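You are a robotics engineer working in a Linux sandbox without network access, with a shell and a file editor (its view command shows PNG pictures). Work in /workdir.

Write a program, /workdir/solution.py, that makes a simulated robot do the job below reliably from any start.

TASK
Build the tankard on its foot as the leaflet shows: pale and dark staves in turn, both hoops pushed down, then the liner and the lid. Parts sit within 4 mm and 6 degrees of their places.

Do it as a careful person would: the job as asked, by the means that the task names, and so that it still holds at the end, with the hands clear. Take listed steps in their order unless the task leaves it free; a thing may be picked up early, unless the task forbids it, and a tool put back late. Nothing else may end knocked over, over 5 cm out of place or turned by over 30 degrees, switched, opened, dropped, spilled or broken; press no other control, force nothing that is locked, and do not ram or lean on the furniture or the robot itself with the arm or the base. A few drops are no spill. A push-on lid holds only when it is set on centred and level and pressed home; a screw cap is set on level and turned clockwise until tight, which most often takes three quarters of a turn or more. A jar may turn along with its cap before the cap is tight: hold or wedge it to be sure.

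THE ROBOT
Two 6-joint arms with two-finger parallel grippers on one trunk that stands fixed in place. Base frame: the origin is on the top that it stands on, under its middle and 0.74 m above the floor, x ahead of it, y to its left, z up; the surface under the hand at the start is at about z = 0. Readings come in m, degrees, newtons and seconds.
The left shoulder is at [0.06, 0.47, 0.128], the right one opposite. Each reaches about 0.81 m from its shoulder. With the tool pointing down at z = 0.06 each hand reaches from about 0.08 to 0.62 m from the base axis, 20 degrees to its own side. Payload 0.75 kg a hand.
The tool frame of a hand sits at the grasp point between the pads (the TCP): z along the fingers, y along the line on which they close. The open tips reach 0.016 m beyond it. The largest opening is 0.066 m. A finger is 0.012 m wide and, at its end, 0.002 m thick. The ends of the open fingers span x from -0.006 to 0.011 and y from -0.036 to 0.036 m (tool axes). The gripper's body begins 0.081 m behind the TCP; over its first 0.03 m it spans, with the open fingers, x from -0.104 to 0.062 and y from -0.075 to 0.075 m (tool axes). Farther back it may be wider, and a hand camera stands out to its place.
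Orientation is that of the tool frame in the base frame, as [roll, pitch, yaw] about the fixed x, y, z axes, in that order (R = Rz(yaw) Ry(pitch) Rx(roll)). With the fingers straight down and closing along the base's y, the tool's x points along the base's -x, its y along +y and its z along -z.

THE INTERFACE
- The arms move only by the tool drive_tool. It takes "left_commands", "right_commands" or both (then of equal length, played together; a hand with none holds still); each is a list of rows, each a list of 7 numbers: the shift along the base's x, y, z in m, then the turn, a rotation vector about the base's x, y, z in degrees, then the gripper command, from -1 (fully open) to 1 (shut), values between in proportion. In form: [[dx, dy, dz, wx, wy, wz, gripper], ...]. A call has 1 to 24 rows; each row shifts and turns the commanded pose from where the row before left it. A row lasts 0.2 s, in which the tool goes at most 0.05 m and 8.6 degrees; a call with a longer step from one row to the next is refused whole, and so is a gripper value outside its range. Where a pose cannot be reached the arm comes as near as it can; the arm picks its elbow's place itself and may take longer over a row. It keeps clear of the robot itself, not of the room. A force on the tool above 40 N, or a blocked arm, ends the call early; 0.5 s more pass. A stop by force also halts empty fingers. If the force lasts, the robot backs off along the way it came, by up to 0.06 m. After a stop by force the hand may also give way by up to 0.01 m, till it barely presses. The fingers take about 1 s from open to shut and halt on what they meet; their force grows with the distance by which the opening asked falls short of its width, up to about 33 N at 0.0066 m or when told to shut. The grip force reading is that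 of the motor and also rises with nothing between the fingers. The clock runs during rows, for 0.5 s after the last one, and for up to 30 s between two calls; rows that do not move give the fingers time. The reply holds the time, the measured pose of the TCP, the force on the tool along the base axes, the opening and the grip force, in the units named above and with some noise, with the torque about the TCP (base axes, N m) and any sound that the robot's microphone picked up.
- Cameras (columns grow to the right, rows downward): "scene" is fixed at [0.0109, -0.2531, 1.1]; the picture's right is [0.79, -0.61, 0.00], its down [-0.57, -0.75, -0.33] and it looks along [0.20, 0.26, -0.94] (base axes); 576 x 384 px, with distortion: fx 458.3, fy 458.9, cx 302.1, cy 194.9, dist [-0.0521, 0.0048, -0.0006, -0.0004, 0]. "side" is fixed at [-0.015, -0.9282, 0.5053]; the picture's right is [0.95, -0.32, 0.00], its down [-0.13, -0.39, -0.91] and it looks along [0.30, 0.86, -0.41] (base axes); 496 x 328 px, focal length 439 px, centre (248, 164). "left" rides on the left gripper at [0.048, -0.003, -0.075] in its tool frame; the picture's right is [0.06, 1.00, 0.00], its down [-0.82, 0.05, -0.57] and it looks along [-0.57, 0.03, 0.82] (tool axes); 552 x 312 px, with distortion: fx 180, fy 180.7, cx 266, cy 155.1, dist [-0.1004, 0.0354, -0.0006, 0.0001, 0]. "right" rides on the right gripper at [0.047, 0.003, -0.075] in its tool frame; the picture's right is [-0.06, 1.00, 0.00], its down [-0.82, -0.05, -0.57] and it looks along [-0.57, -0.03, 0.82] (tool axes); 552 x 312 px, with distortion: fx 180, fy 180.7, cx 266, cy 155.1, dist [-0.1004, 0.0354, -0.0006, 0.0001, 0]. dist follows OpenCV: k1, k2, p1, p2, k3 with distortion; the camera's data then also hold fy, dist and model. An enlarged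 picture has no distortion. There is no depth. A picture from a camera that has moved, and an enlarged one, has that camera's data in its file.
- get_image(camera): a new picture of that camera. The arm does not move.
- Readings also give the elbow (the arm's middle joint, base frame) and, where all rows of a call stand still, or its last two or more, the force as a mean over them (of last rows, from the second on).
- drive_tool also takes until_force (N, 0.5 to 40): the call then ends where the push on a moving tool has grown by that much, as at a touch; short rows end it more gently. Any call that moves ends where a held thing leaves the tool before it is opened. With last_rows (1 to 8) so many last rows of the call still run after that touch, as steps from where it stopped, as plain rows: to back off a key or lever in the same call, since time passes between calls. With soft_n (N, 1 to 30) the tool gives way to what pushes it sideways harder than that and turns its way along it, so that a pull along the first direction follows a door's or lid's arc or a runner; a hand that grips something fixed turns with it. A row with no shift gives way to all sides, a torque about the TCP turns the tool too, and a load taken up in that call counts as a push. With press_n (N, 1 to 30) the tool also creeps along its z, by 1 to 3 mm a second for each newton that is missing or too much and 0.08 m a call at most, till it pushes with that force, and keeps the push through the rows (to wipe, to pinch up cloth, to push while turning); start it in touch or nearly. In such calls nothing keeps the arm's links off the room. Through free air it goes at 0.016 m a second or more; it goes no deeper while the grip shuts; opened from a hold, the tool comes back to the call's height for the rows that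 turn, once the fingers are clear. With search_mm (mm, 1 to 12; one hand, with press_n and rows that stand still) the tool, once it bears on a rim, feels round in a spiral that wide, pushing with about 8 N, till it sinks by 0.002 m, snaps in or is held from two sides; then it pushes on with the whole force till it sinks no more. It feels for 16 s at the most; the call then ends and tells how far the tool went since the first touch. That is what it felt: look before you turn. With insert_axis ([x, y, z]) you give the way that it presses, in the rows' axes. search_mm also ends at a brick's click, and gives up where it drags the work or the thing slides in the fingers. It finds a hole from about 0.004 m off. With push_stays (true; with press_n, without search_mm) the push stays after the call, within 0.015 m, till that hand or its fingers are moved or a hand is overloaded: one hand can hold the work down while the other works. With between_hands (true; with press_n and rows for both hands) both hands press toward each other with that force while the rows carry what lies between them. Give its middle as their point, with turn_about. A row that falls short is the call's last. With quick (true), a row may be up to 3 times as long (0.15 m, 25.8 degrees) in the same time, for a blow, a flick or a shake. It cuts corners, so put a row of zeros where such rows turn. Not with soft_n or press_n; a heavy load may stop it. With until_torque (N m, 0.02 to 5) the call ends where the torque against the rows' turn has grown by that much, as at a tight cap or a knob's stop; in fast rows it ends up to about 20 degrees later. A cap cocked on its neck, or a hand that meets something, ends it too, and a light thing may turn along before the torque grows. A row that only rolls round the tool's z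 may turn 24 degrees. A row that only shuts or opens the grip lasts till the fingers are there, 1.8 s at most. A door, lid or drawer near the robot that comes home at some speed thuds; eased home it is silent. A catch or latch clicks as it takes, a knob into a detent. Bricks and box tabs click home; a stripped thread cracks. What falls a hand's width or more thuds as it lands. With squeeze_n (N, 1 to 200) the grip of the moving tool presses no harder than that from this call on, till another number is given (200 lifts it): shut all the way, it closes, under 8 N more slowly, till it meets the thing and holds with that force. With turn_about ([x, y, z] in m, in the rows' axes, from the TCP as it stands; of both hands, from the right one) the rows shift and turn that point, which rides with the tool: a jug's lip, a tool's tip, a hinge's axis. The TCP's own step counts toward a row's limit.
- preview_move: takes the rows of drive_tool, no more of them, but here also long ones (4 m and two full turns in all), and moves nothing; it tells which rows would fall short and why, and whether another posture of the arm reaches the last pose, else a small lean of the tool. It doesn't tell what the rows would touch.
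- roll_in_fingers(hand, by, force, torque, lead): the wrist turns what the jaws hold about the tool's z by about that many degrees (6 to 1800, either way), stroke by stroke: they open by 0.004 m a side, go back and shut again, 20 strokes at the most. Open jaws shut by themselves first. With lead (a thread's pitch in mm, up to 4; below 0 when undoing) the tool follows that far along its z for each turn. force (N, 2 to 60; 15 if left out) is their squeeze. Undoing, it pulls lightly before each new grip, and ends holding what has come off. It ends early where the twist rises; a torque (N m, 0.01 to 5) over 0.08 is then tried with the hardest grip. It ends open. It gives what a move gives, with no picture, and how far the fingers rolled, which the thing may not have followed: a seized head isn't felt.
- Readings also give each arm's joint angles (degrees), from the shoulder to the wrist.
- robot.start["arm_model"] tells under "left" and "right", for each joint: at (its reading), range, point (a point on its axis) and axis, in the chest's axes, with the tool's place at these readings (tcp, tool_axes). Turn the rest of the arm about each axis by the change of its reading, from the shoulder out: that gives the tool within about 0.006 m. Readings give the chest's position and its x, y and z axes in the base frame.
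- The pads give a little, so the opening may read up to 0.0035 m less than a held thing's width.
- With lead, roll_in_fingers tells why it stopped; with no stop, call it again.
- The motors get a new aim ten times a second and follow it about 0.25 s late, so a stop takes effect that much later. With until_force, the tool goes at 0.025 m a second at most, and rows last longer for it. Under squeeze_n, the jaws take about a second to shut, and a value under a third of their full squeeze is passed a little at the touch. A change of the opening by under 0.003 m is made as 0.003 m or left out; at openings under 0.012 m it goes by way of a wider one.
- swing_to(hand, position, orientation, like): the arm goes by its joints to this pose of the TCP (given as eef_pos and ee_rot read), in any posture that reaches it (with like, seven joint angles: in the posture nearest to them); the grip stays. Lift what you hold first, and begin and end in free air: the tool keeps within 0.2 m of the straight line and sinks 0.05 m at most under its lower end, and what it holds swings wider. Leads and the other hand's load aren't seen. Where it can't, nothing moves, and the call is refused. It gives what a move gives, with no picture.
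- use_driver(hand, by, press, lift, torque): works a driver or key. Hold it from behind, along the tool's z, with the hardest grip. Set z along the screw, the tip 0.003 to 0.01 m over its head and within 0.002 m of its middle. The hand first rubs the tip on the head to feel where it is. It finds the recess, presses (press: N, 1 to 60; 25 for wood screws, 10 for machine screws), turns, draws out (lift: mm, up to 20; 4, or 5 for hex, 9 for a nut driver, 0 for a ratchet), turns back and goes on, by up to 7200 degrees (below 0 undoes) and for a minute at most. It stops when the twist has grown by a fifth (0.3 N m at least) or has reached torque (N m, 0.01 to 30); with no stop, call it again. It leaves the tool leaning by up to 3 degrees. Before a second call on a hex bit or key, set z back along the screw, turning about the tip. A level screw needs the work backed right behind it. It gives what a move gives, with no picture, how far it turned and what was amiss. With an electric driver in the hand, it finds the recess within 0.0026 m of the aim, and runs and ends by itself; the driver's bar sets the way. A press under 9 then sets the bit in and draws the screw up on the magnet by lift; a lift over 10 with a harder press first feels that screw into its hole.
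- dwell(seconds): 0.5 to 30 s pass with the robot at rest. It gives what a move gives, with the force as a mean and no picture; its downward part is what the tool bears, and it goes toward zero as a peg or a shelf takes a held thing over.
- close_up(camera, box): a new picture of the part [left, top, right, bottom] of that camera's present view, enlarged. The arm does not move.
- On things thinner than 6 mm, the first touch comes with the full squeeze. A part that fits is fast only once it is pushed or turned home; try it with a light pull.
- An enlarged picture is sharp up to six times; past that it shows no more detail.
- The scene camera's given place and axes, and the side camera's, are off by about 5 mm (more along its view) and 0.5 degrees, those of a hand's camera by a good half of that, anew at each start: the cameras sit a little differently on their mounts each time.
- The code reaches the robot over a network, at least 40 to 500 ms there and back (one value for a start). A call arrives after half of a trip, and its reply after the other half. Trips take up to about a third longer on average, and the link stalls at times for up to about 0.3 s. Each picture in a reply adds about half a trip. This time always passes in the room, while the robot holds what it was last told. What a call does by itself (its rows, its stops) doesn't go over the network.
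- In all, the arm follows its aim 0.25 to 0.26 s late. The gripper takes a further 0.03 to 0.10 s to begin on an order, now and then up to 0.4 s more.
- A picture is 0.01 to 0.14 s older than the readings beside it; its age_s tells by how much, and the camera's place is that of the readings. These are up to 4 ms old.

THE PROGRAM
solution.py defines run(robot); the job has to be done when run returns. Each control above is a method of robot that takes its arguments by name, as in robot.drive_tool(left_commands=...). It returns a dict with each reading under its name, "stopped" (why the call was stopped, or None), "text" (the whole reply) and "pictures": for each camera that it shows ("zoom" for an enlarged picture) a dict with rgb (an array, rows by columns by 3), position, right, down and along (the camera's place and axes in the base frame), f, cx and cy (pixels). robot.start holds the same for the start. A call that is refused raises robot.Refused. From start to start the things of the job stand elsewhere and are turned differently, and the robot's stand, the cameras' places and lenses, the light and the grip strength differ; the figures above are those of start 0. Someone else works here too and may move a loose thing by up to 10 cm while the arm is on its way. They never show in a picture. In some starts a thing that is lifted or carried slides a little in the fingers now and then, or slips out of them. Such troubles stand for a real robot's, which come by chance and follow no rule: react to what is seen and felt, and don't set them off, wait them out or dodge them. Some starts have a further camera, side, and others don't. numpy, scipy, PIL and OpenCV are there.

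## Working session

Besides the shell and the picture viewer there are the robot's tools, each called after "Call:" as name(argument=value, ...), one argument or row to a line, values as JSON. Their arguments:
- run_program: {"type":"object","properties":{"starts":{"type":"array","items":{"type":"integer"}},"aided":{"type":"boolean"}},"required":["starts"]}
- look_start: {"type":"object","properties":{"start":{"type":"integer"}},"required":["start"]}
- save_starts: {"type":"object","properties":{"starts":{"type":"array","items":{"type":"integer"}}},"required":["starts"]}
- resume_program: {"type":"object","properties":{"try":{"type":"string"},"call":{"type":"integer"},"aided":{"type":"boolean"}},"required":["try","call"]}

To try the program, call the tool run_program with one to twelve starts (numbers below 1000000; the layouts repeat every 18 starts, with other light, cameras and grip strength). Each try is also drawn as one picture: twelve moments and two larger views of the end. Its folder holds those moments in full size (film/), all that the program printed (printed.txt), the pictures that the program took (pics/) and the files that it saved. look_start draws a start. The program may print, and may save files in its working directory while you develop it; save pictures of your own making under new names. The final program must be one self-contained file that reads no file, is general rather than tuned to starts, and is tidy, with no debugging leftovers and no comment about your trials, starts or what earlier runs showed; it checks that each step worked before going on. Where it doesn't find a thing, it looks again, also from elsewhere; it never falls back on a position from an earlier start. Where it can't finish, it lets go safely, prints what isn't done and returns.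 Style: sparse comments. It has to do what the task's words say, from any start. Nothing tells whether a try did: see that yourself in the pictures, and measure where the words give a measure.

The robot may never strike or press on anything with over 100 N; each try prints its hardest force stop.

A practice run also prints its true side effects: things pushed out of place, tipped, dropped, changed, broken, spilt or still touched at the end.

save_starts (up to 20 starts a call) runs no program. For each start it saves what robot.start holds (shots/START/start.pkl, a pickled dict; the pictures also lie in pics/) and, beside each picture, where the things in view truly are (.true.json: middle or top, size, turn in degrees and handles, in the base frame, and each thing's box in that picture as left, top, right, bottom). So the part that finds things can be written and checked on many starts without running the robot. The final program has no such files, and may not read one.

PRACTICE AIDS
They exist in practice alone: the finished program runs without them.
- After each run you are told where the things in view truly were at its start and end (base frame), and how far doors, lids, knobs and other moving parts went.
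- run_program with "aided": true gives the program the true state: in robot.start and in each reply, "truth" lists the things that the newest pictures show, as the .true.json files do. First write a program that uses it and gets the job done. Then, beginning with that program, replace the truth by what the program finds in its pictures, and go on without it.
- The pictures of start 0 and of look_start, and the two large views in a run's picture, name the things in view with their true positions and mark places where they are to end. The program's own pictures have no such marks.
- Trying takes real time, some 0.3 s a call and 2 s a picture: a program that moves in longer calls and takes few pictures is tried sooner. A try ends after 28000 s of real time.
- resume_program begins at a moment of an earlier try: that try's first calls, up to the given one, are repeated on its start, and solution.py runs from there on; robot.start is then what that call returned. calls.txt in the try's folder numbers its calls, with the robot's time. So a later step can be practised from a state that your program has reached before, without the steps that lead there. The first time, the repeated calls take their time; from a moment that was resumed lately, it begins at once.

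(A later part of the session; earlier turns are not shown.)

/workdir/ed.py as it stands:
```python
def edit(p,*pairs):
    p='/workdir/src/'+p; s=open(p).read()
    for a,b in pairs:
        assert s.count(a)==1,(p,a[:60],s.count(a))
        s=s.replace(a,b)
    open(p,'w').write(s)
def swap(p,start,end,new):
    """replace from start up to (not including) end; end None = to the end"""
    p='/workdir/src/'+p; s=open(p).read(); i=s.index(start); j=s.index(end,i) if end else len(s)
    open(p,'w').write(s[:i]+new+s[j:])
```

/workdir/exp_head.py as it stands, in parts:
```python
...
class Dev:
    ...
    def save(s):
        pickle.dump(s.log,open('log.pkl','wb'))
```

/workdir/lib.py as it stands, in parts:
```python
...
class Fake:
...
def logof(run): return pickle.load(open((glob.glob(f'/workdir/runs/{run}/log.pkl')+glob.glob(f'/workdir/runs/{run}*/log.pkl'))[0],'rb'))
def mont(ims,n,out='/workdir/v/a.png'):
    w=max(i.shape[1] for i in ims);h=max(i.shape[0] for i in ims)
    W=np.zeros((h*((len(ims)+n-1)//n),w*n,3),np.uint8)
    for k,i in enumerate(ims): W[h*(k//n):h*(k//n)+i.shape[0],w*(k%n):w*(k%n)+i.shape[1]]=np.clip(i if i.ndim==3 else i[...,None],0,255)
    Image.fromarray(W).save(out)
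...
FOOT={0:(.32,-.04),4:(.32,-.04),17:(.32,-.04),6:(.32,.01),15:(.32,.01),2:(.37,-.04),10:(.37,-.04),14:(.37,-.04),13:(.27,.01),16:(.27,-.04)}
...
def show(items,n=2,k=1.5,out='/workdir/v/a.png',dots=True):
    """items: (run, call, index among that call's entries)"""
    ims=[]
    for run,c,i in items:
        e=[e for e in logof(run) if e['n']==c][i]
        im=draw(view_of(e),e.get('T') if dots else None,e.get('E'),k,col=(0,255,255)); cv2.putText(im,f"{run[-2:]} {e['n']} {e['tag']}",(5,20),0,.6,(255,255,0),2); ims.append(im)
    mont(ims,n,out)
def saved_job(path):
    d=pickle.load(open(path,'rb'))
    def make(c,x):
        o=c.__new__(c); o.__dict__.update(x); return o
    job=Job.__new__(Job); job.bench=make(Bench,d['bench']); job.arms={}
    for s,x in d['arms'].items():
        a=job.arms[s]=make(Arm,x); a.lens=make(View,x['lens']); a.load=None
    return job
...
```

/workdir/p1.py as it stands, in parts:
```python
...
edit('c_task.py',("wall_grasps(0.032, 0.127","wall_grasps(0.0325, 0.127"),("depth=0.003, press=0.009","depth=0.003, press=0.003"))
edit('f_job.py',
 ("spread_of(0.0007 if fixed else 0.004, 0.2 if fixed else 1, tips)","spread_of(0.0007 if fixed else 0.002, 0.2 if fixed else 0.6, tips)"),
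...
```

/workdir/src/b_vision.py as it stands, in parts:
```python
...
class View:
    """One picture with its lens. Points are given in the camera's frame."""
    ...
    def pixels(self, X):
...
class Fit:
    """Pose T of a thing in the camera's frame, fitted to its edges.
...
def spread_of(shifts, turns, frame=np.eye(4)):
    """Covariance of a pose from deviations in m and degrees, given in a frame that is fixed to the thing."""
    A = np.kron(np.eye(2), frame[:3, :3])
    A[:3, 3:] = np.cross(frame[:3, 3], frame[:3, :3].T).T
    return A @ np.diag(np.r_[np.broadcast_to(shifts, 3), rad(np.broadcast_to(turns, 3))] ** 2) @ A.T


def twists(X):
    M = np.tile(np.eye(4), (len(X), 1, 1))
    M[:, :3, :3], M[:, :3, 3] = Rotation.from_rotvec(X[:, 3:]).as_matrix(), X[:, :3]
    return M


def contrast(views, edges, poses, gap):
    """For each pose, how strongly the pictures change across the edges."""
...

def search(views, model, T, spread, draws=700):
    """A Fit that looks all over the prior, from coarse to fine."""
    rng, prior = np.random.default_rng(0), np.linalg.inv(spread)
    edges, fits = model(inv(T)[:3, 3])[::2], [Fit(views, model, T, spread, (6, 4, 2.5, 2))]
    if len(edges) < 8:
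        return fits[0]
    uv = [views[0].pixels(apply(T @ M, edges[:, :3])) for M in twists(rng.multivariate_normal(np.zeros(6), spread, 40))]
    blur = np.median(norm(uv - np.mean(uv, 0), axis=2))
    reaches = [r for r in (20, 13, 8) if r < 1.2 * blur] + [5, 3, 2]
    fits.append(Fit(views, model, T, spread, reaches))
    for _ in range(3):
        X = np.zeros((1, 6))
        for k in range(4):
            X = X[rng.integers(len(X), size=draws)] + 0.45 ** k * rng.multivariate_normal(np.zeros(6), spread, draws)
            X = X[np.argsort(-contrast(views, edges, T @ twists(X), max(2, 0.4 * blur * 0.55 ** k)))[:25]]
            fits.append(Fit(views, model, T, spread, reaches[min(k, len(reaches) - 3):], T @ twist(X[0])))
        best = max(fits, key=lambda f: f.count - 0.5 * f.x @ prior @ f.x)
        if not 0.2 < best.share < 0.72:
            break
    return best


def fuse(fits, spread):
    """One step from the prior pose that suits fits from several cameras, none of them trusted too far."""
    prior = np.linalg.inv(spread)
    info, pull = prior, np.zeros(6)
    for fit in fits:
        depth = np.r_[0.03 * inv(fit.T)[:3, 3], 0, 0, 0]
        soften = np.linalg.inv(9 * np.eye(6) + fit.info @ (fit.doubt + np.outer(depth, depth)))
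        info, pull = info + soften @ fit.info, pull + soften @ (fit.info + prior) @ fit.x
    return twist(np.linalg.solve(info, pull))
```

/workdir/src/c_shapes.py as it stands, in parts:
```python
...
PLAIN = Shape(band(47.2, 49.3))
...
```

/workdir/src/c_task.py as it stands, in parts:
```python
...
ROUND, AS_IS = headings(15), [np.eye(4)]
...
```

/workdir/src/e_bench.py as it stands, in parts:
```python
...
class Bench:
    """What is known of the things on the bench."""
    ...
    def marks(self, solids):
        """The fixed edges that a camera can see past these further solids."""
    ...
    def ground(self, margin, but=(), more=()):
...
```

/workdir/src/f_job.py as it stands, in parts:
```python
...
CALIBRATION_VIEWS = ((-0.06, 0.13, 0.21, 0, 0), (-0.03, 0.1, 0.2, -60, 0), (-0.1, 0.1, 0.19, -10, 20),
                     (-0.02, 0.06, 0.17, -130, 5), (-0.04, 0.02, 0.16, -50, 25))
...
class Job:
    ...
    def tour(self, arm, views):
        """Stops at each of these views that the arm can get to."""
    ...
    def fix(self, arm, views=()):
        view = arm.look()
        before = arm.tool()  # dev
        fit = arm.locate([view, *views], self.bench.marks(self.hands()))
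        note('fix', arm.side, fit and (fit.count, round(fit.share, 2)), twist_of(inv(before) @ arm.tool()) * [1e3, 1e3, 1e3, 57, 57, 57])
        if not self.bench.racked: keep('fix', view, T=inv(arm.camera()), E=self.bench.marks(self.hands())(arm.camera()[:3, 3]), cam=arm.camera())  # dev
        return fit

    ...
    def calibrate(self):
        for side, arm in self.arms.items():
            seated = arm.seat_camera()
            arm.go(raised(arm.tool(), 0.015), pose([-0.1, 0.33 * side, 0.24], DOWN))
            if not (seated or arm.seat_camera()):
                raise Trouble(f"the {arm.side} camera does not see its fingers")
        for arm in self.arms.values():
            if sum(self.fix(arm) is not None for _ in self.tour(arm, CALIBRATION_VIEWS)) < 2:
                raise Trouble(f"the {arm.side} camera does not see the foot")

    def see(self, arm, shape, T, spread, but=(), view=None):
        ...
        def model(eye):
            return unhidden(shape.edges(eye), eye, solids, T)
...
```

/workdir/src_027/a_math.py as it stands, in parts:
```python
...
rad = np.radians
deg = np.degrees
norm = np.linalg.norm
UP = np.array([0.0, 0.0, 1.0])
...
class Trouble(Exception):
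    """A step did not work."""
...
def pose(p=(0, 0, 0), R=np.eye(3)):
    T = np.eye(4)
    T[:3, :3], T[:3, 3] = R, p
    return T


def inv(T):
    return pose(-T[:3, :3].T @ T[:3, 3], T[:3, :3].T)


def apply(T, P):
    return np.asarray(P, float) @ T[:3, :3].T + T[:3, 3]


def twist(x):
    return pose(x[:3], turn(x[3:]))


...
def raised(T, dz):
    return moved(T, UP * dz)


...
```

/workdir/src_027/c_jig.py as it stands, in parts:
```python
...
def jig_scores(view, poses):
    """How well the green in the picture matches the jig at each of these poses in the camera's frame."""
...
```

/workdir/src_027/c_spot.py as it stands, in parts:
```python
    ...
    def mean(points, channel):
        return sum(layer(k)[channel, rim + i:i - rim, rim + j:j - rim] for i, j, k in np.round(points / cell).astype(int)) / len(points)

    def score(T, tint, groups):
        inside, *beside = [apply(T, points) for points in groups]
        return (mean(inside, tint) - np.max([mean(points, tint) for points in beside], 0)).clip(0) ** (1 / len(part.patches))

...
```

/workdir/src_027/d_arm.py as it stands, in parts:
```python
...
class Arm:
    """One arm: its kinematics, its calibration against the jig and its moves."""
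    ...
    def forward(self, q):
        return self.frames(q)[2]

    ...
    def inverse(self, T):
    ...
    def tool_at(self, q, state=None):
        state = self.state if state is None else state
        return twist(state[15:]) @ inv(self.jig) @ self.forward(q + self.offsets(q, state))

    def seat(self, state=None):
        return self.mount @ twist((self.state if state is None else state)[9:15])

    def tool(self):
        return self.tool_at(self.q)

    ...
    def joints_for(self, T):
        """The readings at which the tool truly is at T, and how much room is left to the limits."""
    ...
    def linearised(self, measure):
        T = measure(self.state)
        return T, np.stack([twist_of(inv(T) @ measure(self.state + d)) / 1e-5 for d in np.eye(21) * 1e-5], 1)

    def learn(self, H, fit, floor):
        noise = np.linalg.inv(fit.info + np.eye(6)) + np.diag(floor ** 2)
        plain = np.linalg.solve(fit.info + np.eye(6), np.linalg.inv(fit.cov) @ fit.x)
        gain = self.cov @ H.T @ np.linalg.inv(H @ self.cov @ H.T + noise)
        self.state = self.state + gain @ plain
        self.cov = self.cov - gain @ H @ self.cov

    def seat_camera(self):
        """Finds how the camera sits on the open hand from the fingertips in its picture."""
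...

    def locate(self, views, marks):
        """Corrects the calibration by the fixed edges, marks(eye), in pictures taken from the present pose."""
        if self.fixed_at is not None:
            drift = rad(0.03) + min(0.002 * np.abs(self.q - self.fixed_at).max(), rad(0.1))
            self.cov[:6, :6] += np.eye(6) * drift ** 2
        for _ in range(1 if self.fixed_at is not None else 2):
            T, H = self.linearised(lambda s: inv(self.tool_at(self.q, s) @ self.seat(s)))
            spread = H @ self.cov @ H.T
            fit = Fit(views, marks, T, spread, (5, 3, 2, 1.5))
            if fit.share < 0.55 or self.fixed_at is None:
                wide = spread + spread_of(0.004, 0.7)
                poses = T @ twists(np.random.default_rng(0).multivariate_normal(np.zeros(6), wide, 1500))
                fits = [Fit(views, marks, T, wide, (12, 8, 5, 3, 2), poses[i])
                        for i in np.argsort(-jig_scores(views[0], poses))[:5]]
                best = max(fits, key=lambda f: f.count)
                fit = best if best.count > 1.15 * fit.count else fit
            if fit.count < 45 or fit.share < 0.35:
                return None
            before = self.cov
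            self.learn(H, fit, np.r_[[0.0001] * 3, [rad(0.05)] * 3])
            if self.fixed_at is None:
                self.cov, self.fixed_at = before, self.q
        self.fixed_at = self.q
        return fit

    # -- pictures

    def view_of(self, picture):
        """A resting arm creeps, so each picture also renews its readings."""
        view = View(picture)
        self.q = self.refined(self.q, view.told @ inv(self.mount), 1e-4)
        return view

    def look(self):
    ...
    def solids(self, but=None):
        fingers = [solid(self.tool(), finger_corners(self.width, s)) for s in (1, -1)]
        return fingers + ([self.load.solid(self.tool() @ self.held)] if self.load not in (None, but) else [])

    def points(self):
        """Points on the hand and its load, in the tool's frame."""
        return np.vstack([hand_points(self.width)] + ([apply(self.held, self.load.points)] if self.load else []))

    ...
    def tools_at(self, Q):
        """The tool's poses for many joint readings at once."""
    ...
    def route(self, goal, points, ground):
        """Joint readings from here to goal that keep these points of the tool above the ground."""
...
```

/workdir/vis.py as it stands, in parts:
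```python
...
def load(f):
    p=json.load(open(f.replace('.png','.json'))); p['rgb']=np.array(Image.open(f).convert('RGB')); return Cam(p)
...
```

```bash
cd /workdir && head -10 runs/028_start59/log.txt | sed 's/  */ /g' | cut -c1-100; echo; for d in runs/02[78]_start*; do echo "${d##*start} $(awk '/PLAN 30/{exit} /fix/' $d/log.txt | sed 's/  */ /g; s/\[ /[/' | awk '{gsub(/[(),\[]/,""); printf "%s%s/%s/%.0f ",substr($3,1,1),$4,$5,sqrt($6^2+$7^2+$8^2)}')"; done | cut -c1-170; ls runs/028_start59/pics | head -30 | tr '\n' ' '
```

```text
[6] fix left (576, 0.82) [ 5.18 8.78 -4.2 5.54 0.9 -1.93]
[8] fix left (588, 0.81) [ 0.9 -1.28 1.04 0.17 0.03 0.01]
[10] fix left (495, 0.79) [ 0.05 -0.83 -1. -0.05 0.03 0.31]
[12] fix left (471, 0.86) [ 0.7 -0.31 -0.25 0.15 -0.01 -0.23]
[14] fix left (443, 0.78) [ 0.09 -0.46 -0.25 0.01 0.04 0.13]
[17] fix right (319, 0.4) [-3.12 -3.37 18.98 -3.94 -4.78 -4.83]
[19] fix right (337, 0.47) [-0.47 1.99 -6.93 0.71 0.59 0.64]
[21] fix right (221, 0.37) [-5.59 -0.42 0.16 1.67 -0.4 1.18]
[23] fix right (346, 0.94) [-16.04 -5.63 -5.66 -0.19 2.03 0.72]
[25] fix right (364, 0.76) [-38.16 0.98 8.23 3.21 1.28 -0.3 ]

38 l523/0.78/6 l627/0.86/1 l508/0.83/1 l468/0.9/1 l457/0.83/1 r540/0.82/7 r643/0.85/1 r519/0.85/0 r472/0.91/1 r454/0.84/0 
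41 l519/0.83/7 l646/0.87/3 l465/0.84/1 l443/0.9/1 l426/0.82/0 r544/0.78/16 r557/0.77/1 r526/0.81/2 r472/0.87/1 r423/0.76/1 
42 l463/0.76/13 l586/0.8/1 l467/0.81/1 l425/0.83/1 l397/0.75/0 r531/0.75/8 r603/0.81/1 r533/0.85/1 r484/0.92/1 r453/0.84/1 
43 l515/0.75/3 l603/0.82/2 l487/0.81/1 l462/0.88/2 l439/0.81/2 r504/0.83/3 r633/0.86/1 r505/0.87/1 r469/0.93/1 r447/0.86/1 
44 l429/0.77/21 l619/0.84/1 l480/0.8/1 l458/0.89/1 l459/0.81/1 r458/0.84/9 r616/0.84/1 r500/0.86/2 r466/0.91/3 r439/0.85/2 
45 l482/0.83/14 l618/0.85/2 l481/0.83/1 l460/0.89/2 l428/0.82/1 r558/0.81/10 r603/0.82/2 r516/0.84/1 r481/0.9/0 r451/0.83/1 
46 l429/0.78/4 l652/0.87/2 l483/0.83/1 l449/0.89/1 l427/0.81/0 r524/0.75/14 r602/0.83/2 r522/0.87/1 r457/0.9/1 r433/0.81/0 
47 l489/0.81/6 l586/0.84/2 l494/0.81/3 l470/0.88/1 l445/0.82/0 r515/0.83/1 r599/0.85/1 r484/0.84/2 r482/0.92/2 r423/0.82/1 
48 l500/0.75/7 l604/0.82/1 l509/0.81/1 l456/0.88/1 l445/0.8/1 r566/0.83/10 r609/0.83/1 r532/0.85/1 r490/0.94/0 r448/0.83/0 
49 l484/0.78/4 l610/0.83/2 l481/0.81/1 l474/0.91/1 l440/0.8/0 r540/0.75/11 r619/0.84/1 r515/0.85/1 r481/0.92/1 r433/0.79/0 
50 l483/0.61/15 l547/0.76/1 l488/0.81/1 l443/0.85/1 l395/0.74/1 r518/0.79/5 r565/0.79/1 r522/0.84/2 r470/0.9/1 r444/0.82/1 
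51 l401/0.76/9 l598/0.81/1 l475/0.81/1 l427/0.85/1 l403/0.75/1 r534/0.83/2 r598/0.81/1 r492/0.86/1 r442/0.9/1 r416/0.8/2 
52 l484/0.75/16 l588/0.83/2 l479/0.82/0 l441/0.88/1 l406/0.76/1 r605/0.81/16 r582/0.8/1 r533/0.85/1 r489/0.93/0 r456/0.84/0 
53 l436/0.81/19 l604/0.85/2 l496/0.83/1 l467/0.89/1 l429/0.8/1 r459/0.83/12 r601/0.82/1 r533/0.89/3 r485/0.92/2 r448/0.82/0 
55 l462/0.78/6 l594/0.83/1 l484/0.83/1 l462/0.88/1 l429/0.8/0 r531/0.82/8 r613/0.84/1 r539/0.87/2 r487/0.93/1 r475/0.87/1 
56 l510/0.71/8 l587/0.79/1 l472/0.81/0 l445/0.87/1 l423/0.77/0 r534/0.79/8 r611/0.85/1 r521/0.89/0 r467/0.92/1 r444/0.84/1 
57 l481/0.78/4 l606/0.82/2 l466/0.81/2 l430/0.84/0 l405/0.76/1 r389/0.78/14 r564/0.76/3 r483/0.82/3 r431/0.87/1 r412/0.77/0 
59 l576/0.82/11 l588/0.81/2 l495/0.79/1 l471/0.86/1 l443/0.78/1 r319/0.4/20 r337/0.47/7 r221/0.37/6 r346/0.94/18 r364/0.76/39 
60 l486/0.83/7 l610/0.87/1 l472/0.81/1 l468/0.89/1 l436/0.83/1 r482/0.78/3 r588/0.78/0 r473/0.8/1 r406/0.81/1 r389/0.74/1 
63 l492/0.73/5 l612/0.82/1 l467/0.84/1 l447/0.91/1 l421/0.8/2 r526/0.78/8 r599/0.79/1 r505/0.84/1 r454/0.87/0 r403/0.76/0 
65 l475/0.83/11 l596/0.86/2 l443/0.81/2 l434/0.89/1 l432/0.83/1 r476/0.65/8 r501/0.67/2 r458/0.71/1 r413/0.78/1 r340/0.61/1 
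66 l443/0.76/8 l624/0.86/1 l464/0.83/1 l440/0.88/1 l415/0.8/1 r502/0.79/12 r599/0.79/1 r492/0.84/0 r432/0.86/0 r398/0.76/1 
67 l410/0.57/9 l563/0.78/4 l478/0.81/4 l456/0.88/2 l426/0.77/2 r588/0.82/14 r612/0.85/1 r507/0.87/1 r467/0.93/1 r432/0.83/2 
69 l516/0.7/8 l554/0.77/1 l471/0.75/1 l443/0.84/1 l435/0.76/1 r566/0.79/10 r612/0.85/1 r490/0.88/1 r458/0.89/2 r448/0.88/1 
000_left.json 000_left.png 000_right.json 000_right.png 000_scene.json 000_scene.png 000_side.json 000_side.png 001_left.json 001_left.png 003_right.json 003_right.png 007_left.json 007_left.png 010_left.json 010_left.png 012_left.json 012_left.png 015_left.json 015_left.png 017_left.json 017_left.png 021_right.json 021_right.png 024_right.json 024_right.png 026_right.json 026_right.png 029_right.json 029_right.png 
```

```bash
cd /workdir && export OMP_NUM_THREADS=1; cat runs/028_start{52,53,55,56,57,60,63,65,66,67,69}/log.txt | grep ' fix ' | python3 -c "
import sys,re,numpy as np
R=[];n=0
for l in sys.stdin:
    if 'None' in l: n+=1; continue
    v=[float(x) for x in re.findall(r'-?\d+\.?\d*',l)]; R.append([v[1],v[2],np.linalg.norm(v[3:6])])
R=np.array(R); print(n,len(R))
for a in np.arange(.35,.8,.05):
    m=(R[:,1]>=a)&(R[:,1]<a+.05)
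    if m.any(): print('%.2f'%a,m.sum(),R[m,0].min(),np.percentile(R[m,2],[50,90,100]).round(1))
"; cat > t26.py <<'E'
from lib import *
mont([np.array(Image.open(f'runs/028_start59/pics/{n}_right.png').convert('RGB').resize((828,468))) for n in ('003','021')],2)
E
python3 t26.py; python3 -c "
import json;print(json.load(open('/workdir/runs/028_start59/pics/021_right.json')))"; sed -n 1,45p src/b_vision.py
```

```text
6 1132
0.50 14 73.0 [0.4 0.8 0.9]
0.55 24 90.0 [0.3 1.  9. ]
0.60 33 66.0 [0.4 0.8 1.1]
0.65 56 81.0 [0.5 1.1 8. ]
0.70 88 49.0 [0.4 1.2 7.8]
0.75 173 55.0 [ 0.4  1.4 16.1]
{'position': [0.2678, -0.0985, 0.2834], 'right': [0.0598, 0.9982, -0.0028], 'down': [0.8182, -0.0474, 0.573], 'along': [0.5718, -0.0366, -0.8196], 'f': 180.0, 'cx': 266.0, 'cy': 155.1, 'fy': 180.7, 'dist': [-0.1004, 0.0354, -0.0006, 0.0001, 0], 'model': 'radial', 'age_s': 0.041}


# ------------------------------------------------------------------ vision

class View:
    """One picture with its lens. Points are given in the camera's frame."""

    def __init__(self, picture):
        self.rgb = np.asarray(picture["rgb"]).astype(np.float32)
        self.f = np.array([picture["f"], picture.get("fy", picture["f"])], float)
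        self.c = np.array([picture["cx"], picture["cy"]], float) - 0.5
        self.dist = np.asarray(picture.get("dist", np.zeros(5)), float)
        self.size = np.array(self.rgb.shape[1::-1])
        u, _, v = np.linalg.svd(np.array([picture[k] for k in ("right", "down", "along")]).T)
        self.told = pose(picture["position"], u @ v)

    def pixels(self, X):
        xy = X[..., :2] / np.maximum(X[..., 2:], 1e-3)
        if self.dist.any():
            xy = np.clip(xy, -3, 3)
            x, y = xy[..., 0], xy[..., 1]
            k1, k2, p1, p2 = self.dist[:4]
            r = x * x + y * y
            k = 1 + k1 * r + k2 * r * r
            xy = np.stack([x * k + 2 * p1 * x * y + p2 * (r + 2 * x * x),
                           y * k + p1 * (r + 2 * y * y) + 2 * p2 * x * y], -1)
        return xy * self.f + self.c

    def shows(self, X, border=3):
        uv = self.pixels(X)
        return (X[..., 2] > 0.02) & np.all((uv > border) & (uv < self.size - 1 - border), -1)

    def colours(self, uv, image=None):
        uv = np.clip(uv, -5, 5000).astype(np.float32)
        flat = uv.reshape(-1, uv.shape[-2], 2)
        out = cv2.remap(self.rgb if image is None else image, flat[..., 0], flat[..., 1],
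                        cv2.INTER_LINEAR, borderMode=cv2.BORDER_REPLICATE)
        return out.reshape(uv.shape[:-1] + out.shape[2:])


def greenness(rgb):
    return (rgb[..., 1] - rgb[..., 0]) / (rgb[..., 1] + rgb[..., 0] + 20)


# What changes across an edge, from its inner side to its outer side.
```

View /workdir/v/a.png

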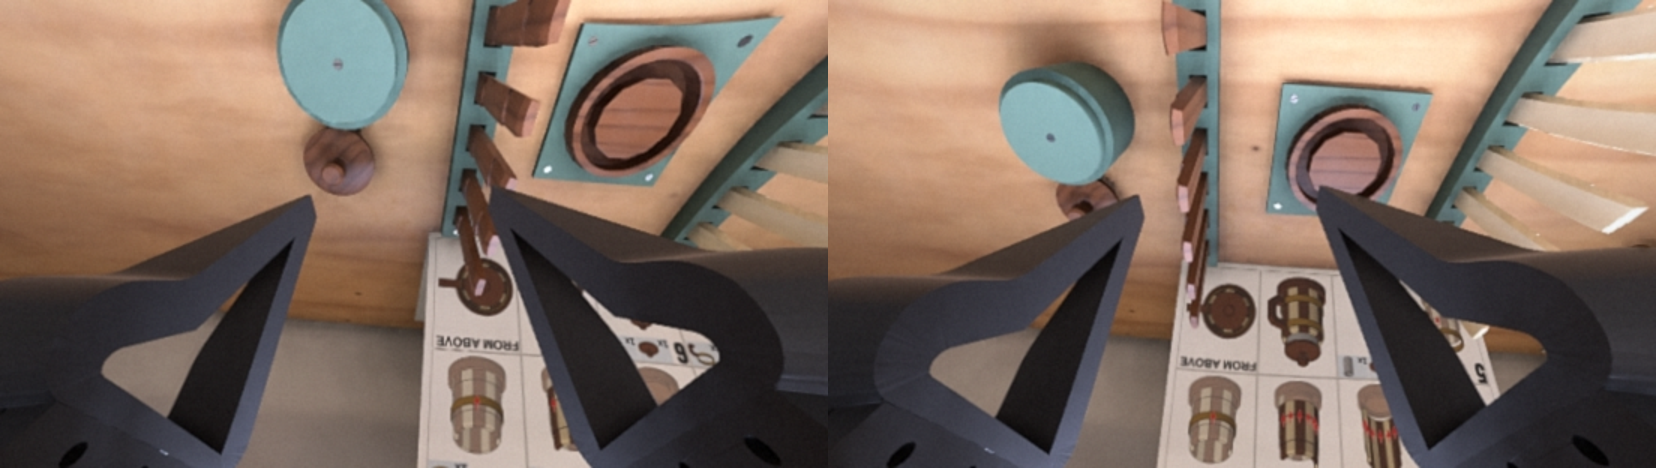

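```bash
cd /workdir && cat > p3.py <<'E'
from ed import *
swap('b_vision.py',"def search(views","def fuse(",'''def roam(score, spread, rng, draws=700):
    """Ever better guesses at the step with the highest score, drawn from ever less of the spread."""
    X = np.zeros((1, 6))
    for k in range(4):
        X = X[rng.integers(len(X), size=draws)] + 0.45 ** k * rng.multivariate_normal(np.zeros(6), spread, draws)
        X = X[np.argsort(-score(twists(X), k))[:25]]
        yield k, twist(X[0])


def search(views, model, T, spread):
    """A Fit that looks all over the prior, from coarse to fine."""
    rng, prior = np.random.default_rng(0), np.linalg.inv(spread)
    edges, fits = model(inv(T)[:3, 3])[::2], [Fit(views, model, T, spread, (6, 4, 2.5, 2))]
    if len(edges) < 8:
        return fits[0]
    uv = [views[0].pixels(apply(T @ M, edges[:, :3])) for M in twists(rng.multivariate_normal(np.zeros(6), spread, 40))]
    blur = np.median(norm(uv - np.mean(uv, 0), axis=2))
    reaches = [r for r in (20, 13, 8) if r < 1.2 * blur] + [5, 3, 2]
    fits.append(Fit(views, model, T, spread, reaches))
    for _ in range(3):
        for k, step in roam(lambda steps, k: contrast(views, edges, T @ steps, max(2, 0.4 * blur * 0.55 ** k)), spread, rng):
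            fits.append(Fit(views, model, T, spread, reaches[min(k, len(reaches) - 3):], T @ step))
        best = max(fits, key=lambda f: f.count - 0.5 * f.x @ prior @ f.x)
        if not 0.2 < best.share < 0.72:
            break
    return best


''')
swap('d_arm.py',"    def locate(","    # -- pictures",'''    def locate(self, views, marks):
        """Corrects the calibration by the fixed edges, marks(eye), in pictures taken from the present pose."""
        first, rng = self.fixed_at is None, np.random.default_rng(0)
        if not first:
            drift = rad(0.03) + min(0.002 * np.abs(self.q - self.fixed_at).max(), rad(0.1))
            self.cov[:6, :6] += np.eye(6) * drift ** 2
        # The first correction is large, so it only serves as the starting point of a second one.
        for rough in (True, False) if first else (False,):
            T, H = self.linearised(lambda s: inv(self.tool_at(self.q, s) @ self.seat(s)))
            spread = H @ self.cov @ H.T
            fit, wide = Fit(views, marks, T, spread, (5, 3, 2, 1.5)), 1.5 * spread + spread_of(0.004, 0.7)
            for _ in range(5 if rough else 1):
                for _, step in roam(lambda steps, _: jig_scores(views[0], T @ steps), wide, rng) if fit.share < 0.55 + 0.15 * rough else ():
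                    other = Fit(views, marks, T, wide, (12, 8, 5, 3, 2), T @ step)
                    fit = other if other.count > 1.1 * fit.count else fit
            if fit.count < 45 or fit.share < 0.48 + 0.06 * rough:
                return None
            before = self.cov
            self.learn(H, fit, np.r_[[0.0001] * 3, [rad(0.05)] * 3])
            if rough:
                self.cov = before
        self.fixed_at = self.q
        return fit

''')
edit('f_job.py',('''            if sum(self.fix(arm) is not None for _ in self.tour(arm, CALIBRATION_VIEWS)) < 2:
                raise Trouble(f"the {arm.side} camera does not see the foot")
''','''            known = arm.state, arm.cov.copy(), None
            for views in (CALIBRATION_VIEWS, CALIBRATION_VIEWS[::-1]):
                arm.state, arm.cov, arm.fixed_at = known
                if sum(self.fix(arm) is not None for _ in self.tour(arm, views)) > 2:
                    break
            else:
                raise Trouble(f"the {arm.side} camera does not see the foot")
'''))
E
python3 p3.py && cat > t33.py <<'E'
from lib import *
import os
def pic(p):
    d=json.load(open(p[:-4]+'.json')); d['rgb']=np.array(Image.open(p).convert('RGB')); return d
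for run in sorted(glob.glob('runs/02[78]_start*'))[int(sys.argv[1])::2]:
    n=int(run.split('start')[1]); f=FOOT.get(n%18,(.37,.01)); out=[]
    for side in ('left','right'):
        P=sorted(glob.glob(f'{run}/pics/*_{side}.png'))
        arm=Arm(Fake(0),side); B=Bench(pose([f[0]+.006,f[1]-.005,0])); arm.jig=B.jig
        p0=pic(P[1]); arm.look=lambda: View(p0); arm.seat_camera()
        for p in P[2:4]:
            v=View(pic(p)); arm.q=arm.inverse(v.told@inv(arm.mount)); b=arm.tool(); t=time.time()
            fit=arm.locate([v],B.marks(arm.solids()))
            out.append(f"{fit.share:.2f}/{norm((arm.tool()-b)[:3,3])*1e3:.0f}" if fit else 'None')
    print(n,*out,end=' | ',flush=True)
E
export OMP_NUM_THREADS=1; time (python3 t33.py 0 > v/o0 & python3 t33.py 1 > v/o1; wait); cat v/o0 v/o1
```

```text
38 0.79/9 0.86/1 0.81/10 0.85/1 | 42 0.80/11 0.80/1 0.80/10 0.82/1 | 44 0.80/12 0.80/4 0.78/15 0.84/0 | 46 0.74/14 0.87/2 0.79/14 0.83/1 | 48 0.78/10 0.82/1 0.84/7 0.83/0 | 50 0.74/14 0.76/1 0.79/10 0.79/0 | 52 0.84/13 0.83/2 0.85/5 0.80/1 | 55 0.78/8 0.83/1 0.81/9 0.85/1 | 57 0.79/8 0.82/1 0.77/12 0.76/1 | 60 0.85/10 0.87/1 0.77/10 0.77/0 | 65 0.88/4 0.85/1 0.70/8 0.67/1 | 67 0.80/15 0.80/2 0.86/5 0.86/0 | 41 0.84/12 0.87/1 0.85/10 0.77/1 | 43 0.79/11 0.82/1 0.80/11 0.86/1 | 45 0.84/11 0.85/1 0.81/6 0.82/1 | 47 0.82/4 0.82/1 0.80/8 0.85/1 | 49 0.78/13 0.83/1 0.81/6 0.84/0 | 51 0.76/10 0.81/1 0.82/3 0.80/1 | 53 0.87/8 0.85/1 0.78/14 0.82/1 | 56 0.79/10 0.80/1 0.83/9 0.85/1 | 59 0.82/15 0.78/5 0.85/9 0.80/1 | 63 0.78/12 0.82/1 0.79/7 0.79/1 | 66 0.78/11 0.86/1 0.81/6 0.79/1 | 69 0.76/9 0.77/2 0.86/4 0.85/2 | 
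real	0m25.297s
user	0m43.645s
sys	0m3.235s
```

```bash
cd /workdir && grep 'SPOT\|PLAN [a-z]\|STOP\|DETOUR' runs/028_start65/log.txt | sed 's/  */ /g' | cut -c1-150 | head; echo; grep 'SPOT\|PLAN [a-z]\|STOP\|DETOUR' runs/028_start69/log.txt | sed 's/  */ /g' | cut -c1-250 | head -14; sed -n '370,378p;410,416p' runs/028_start69/calls.txt | cut -c1-120
```

```text
[379] SPOT handle hoop [-82. 172. 22.2] [-91.52 180.8 19.35] 0.13
[380] SPOT handle hoop [-26. 164. 22.2] [-26.59 148.16 24.64] 0.23
[381] SPOT handle hoop [-42. 252. 16.] [-45.6 257.98 23.45] 0.48
[382] SPOT handle hoop [-26. 164. 16.] [-26.07 164.83 14.36] 0.17
[383] SPOT plain hoop [-42. 252. 0.] [-45.67 253.21 -2.16] 0.64
[384] SPOT liner [-78. 24. 0.] [-80.61 33.55 -1.28] 0.30
[385] SPOT liner [-74. 224. 0.] [-74.89 221.91 0.72] 0.17
[386] SPOT liner [-210. 400. 0.] [-206.75 398.63 -1.3 ] 0.12
[387] SPOT lid [-138. 72. 0.] [-150.44 71.06 0.74] 0.25
[390] SPOT handle hoop [-42. 256. 22.2] [-46.71 251.99 11.72] 0.53

[325] DETOUR right [ 6.36 5.78 4.39 1.88 1.13 22.49] [-106.68 -143.54 164.69 -52.16 29.94 173.19]
[357] SPOT handle hoop [178. 296. 16.] [175.52 295.81 17.42] 0.41
[358] SPOT handle hoop [170. 296. 22.2] [166.43 296.19 20.83] 0.26
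[359] SPOT handle hoop [ 94. 300. 16.] [ 92.11 296.13 16.08] 0.09
[360] SPOT handle hoop [102. 340. 22.2] [ 99.25 326.49 22.09] 0.11
[361] SPOT plain hoop [182. 292. 0.] [177.7 293.44 -0.74] 0.81
[362] SPOT liner [-58. 288. 0.] [-57.92 289.68 4.13] 0.96
[363] SPOT lid [-410. 280. 0.] [-399.84 273.81 -1.28] 0.07
[364] SPOT lid [-406. 364. 0.] [-401.63 365.4 -0.75] 0.07
[365] SPOT lid [-190. 220. 0.] [-186.51 208.19 0.98] 0.09
[365] PLAN plain hoop 17.14 left 0.00 73.95 [26.93 39.65]
[375] STOP drive_tool stopped in row 8 (left hand): the force on the tool passed its limit at 40 N (the readings are from after the stop); the commanded pose is now the measured one
[396] SPOT handle hoop [170. 292. 22.2] [170.45 294.79 18.73] 0.31
[397] SPOT handle hoop [174. 284. 16.] [175.89 294.29 14.54] 0.37
370 673.5 s drive_tool
371 675.7 s drive_tool
372 677.8 s drive_tool
373 679.8 s drive_tool
374 680.1 s close_up
375 683.5 s drive_tool
376 685.9 s drive_tool
377 686.3 s close_up
378 686.8 s get_image
410 741.3 s drive_tool
411 743.3 s drive_tool
412 745.4 s drive_tool
413 745.7 s close_up
414 748.8 s drive_tool
415 751.2 s drive_tool
416 751.7 s close_up
```

```bash
cd /workdir && grep 'SPOT' runs/028_start65/log.txt | awk '$NF>0.5' | sed 's/  */ /g' | cut -c1-150 | head; awk '/PLAN plain/{f=1} f' runs/028_start69/log.txt | grep -v SPOT | sed 's/  */ /g' | cut -c1-120 | head -24; export OMP_NUM_THREADS=1; python3 - <<'E'
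from lib import *
t=np.load('runs/028_start69/trace.npy'); a=Arm(Fake(0),'left')
for r in t[(t[:,0]>=372)&(t[:,0]<=377)|(t[:,0]>=412)&(t[:,0]<=416)]:
    print(int(r[0]),int(r[1]),deg(r[8:14]).round(0),(a.forward(r[8:14])[:3,3]*1e3).round(0),r[14:17])
L=logof('028_start69'); print([(e['n'],e['tag']) for e in L if 370<e['n']<382])
show([('028_start69',374,0),('028_start69',377,0),('028_start69',378,0),('028_start65',383,0)],2,1.3)
E
```

```text
[383] SPOT plain hoop [-42. 252. 0.] [-45.67 253.21 -2.16] 0.64
[390] SPOT handle hoop [-42. 256. 22.2] [-46.71 251.99 11.72] 0.53
[393] SPOT handle hoop [-42. 252. 16.] [-45.41 255.08 24.99] 0.56
[398] SPOT lid [ 26. -76. 0.] [ 26.16 -77.29 0.23] 0.60
[401] SPOT liner [-158. 76. 0.] [-155.79 75.34 3.89] 0.88
[365] PLAN plain hoop 17.14 left 0.00 73.95 [26.93 39.65]
[368] see left 119 0.76 [ 0.32 1.78 0.16 0.37 -0.06 -0.01]
[370] settle [ 1.17 -0.33 -0. ] 0.02 [-0.05 0.11 -0.19 0.02 -0.06 -0.12] [1 1 1 1 1 1]
[371] settle [ 0.13 -0.86 0. ] -0.68 [-0.02 0.19 -0.19 -0.21 0.22 -0.15] [0 1 1 0 1 0]
[372] width 1.70 [-0.57 0.12 -1.37]
[374] see left 94 0.70 [-1.02 -1.39 0.83 0.77 -0.25 0.51]
[375] STOP drive_tool stopped in row 8 (left hand): the force on the tool passed its limit at 40 N (the readings are fro
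[375] TEXT ['stops so far: 1, the hardest at 40 N', 'stopped in row 8 (left hand): the force on the tool passed its limi
[375] RETRY plain hoop the left arm was stopped on its way
[376] TEXT ['stops so far: 1, the hardest at 40 N']
[377] see left 93 0.73 [-0.48 -0.37 0.08 -0.04 -0.12 0.12]
[378] fix left None [0. 0. 0. 0. 0. 0.]
[379] TEXT ['stops so far: 1, the hardest at 40 N']
[379] settle [-2.41 0.32 0.05] 17.61 [ 0.1 -1.44 0.48 -0.15 -0.03 0.42] [1 1 1 1 1 1]
[380] TEXT ['stops so far: 1, the hardest at 40 N']
[380] settle [ 0.33 -0.21 0.03] 14.34 [-0.01 -0.89 0.21 -0.04 -0.41 0.24] [0 1 1 0 1 0]
[381] TEXT ['stops so far: 1, the hardest at 40 N']
[382] TEXT ['stops so far: 1, the hardest at 40 N']
[383] TEXT ['stops so far: 1, the hardest at 40 N']
[384] TEXT ['stops so far: 1, the hardest at 40 N']
[385] TEXT ['stops so far: 1, the hardest at 40 N']
[386] fix left (220, 0.81) [ 0.01 0.32 -0.23 -0.03 0. -0. ]
[387] TEXT ['stops so far: 1, the hardest at 40 N']
[388] TEXT ['stops so far: 1, the hardest at 40 N']
372 1 [-14.  30.  87.  -1.  63.   4.] [512. 350.  20.] [-1.8  0.   5.8]
373 1 [-14.  28.  85.  -1.  68.   4.] [513. 351.  52.] [-2.7  0.4 -9.5]
376 1 [-14.  25.  87.  -2.  66.   5.] [512. 352.  62.] [0.1 0.4 3.1]
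412 1 [-14.  27.  84.  -1.  67.   6.] [519. 349.  64.] [-2.1  1.  -9.3]
415 1 [-14.  26.  86.  -2.  66.   7.] [516. 349.  62.] [ 4.2 -0.8  4.9]
[(374, 'see'), (377, 'see'), (378, 'fix')]
```

View /workdir/v/a.png

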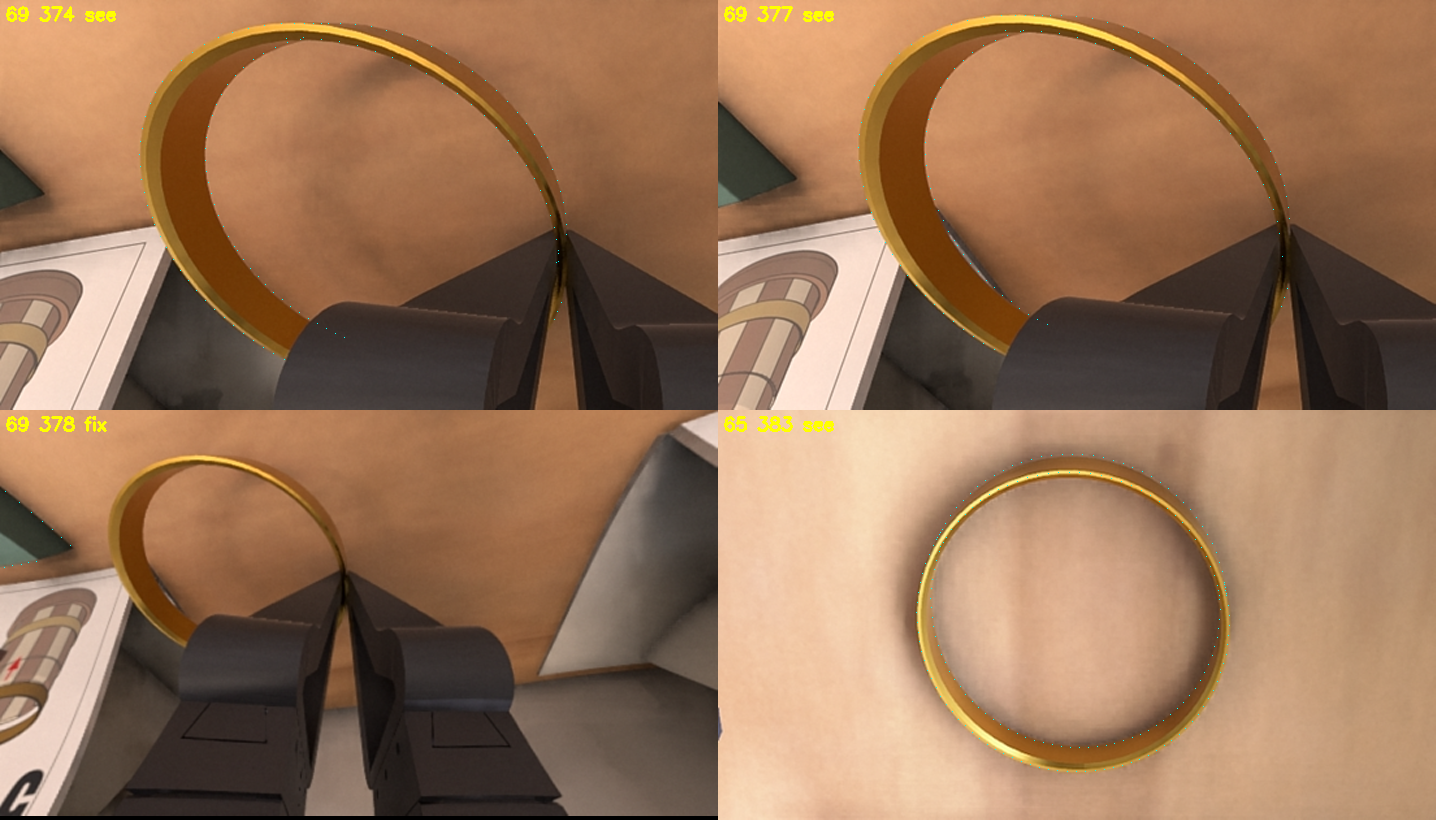

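```bash
cd /workdir && export OMP_NUM_THREADS=1; cat > t34.py <<'E'
from lib import *
job=saved_job('runs/028_start69/job.pkl'); B=job.bench; a=job.arms[1]; t=np.load('runs/028_start69/trace.npy')
job.arms[-1].q=t[(t[:,1]==-1)&(t[:,0]<375)][-1,8:14]; print('right',job.arms[-1].tool()[:3,3])
e=[e for e in logof('028_start69') if e['n']==374][0]
a.q=t[t[:,0]==373][0,8:14]; a.load=PLAIN; a.held=a.seat()@e['T']; a.width=.002
B.loose={'liner':pose([-.058,.29,0])}
home=pose(UP*.044)
for S in ROUND:
    T=raised(pose(UP*.133)@S,.035)@inv(a.held)
    if norm(T[:2,3]-[.027,.0397])<.008: break
g=a.joints_for(T)[0]; Q=a.route(g,a.points(),job.ground(a,.024)); M=a.tools_at(Q)
for q,m in list(zip(Q,M))[::3]:
    P=apply(m,a.points()); k=(P[:,0]-P[:,2]/1.65).argmax()
    print(deg(q).round(0),(m[:3,3]*1e3).round(0),'front',(P[k]*1e3).round(0))
E
python3 t34.py; ls runs/028_start69/film; python3 -c "
from PIL import Image
import glob
f=sorted(glob.glob('/workdir/runs/028_start69/film/*')); Image.open(f[6]).save('/workdir/v/a.png'); print(Image.open(f[6]).size)"
```

```text
right [-0.1  -0.33  0.22]
[-14.  28.  85.  -1.  68.   4.] [192. 340.  52.] front [313. 384. 133.]
[-15.  22.  79.   1.  72.  -0.] [211. 335. 126.] front [317. 384. 222.]
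[-16.  17.  74.   4.  75.  -4.] [217. 333. 203.] front [257. 286. 193.]
[-17.  11.  68.   6.  79.  -8.] [211. 336. 281.] front [255. 290. 278.]
[-22.  14.  64.   5.  82. -11.] [201. 290. 284.] front [244. 243. 281.]
[-30.  19.  61.   3.  84. -15.] [183. 219. 247.] front [221. 169. 240.]
[-37.  25.  59.   1.  87. -19.] [151. 153. 210.] front [258. 203. 305.]
[-43.  29.  56.  -0.  89. -21.] [114. 103. 185.] front [231. 144. 273.]
[-47.  30.  54.  -0.  92. -22.] [ 86.  80. 186.] front [207. 112. 272.]
[-51.  31.  53.  -1.  95. -22.] [ 57.  59. 187.] front [181.  82. 271.]
[-55.  32.  51.  -1.  97. -23.] [ 26.  41. 188.] front [153.  54. 270.]
00_0s.png
01_51s.png
02_99s.png
03_165s.png
04_258s.png
05_399s.png
06_641s.png
07_791s.png
08_949s.png
09_1099s.png
10_1204s.png
11_1220s.png
(640, 400)
```

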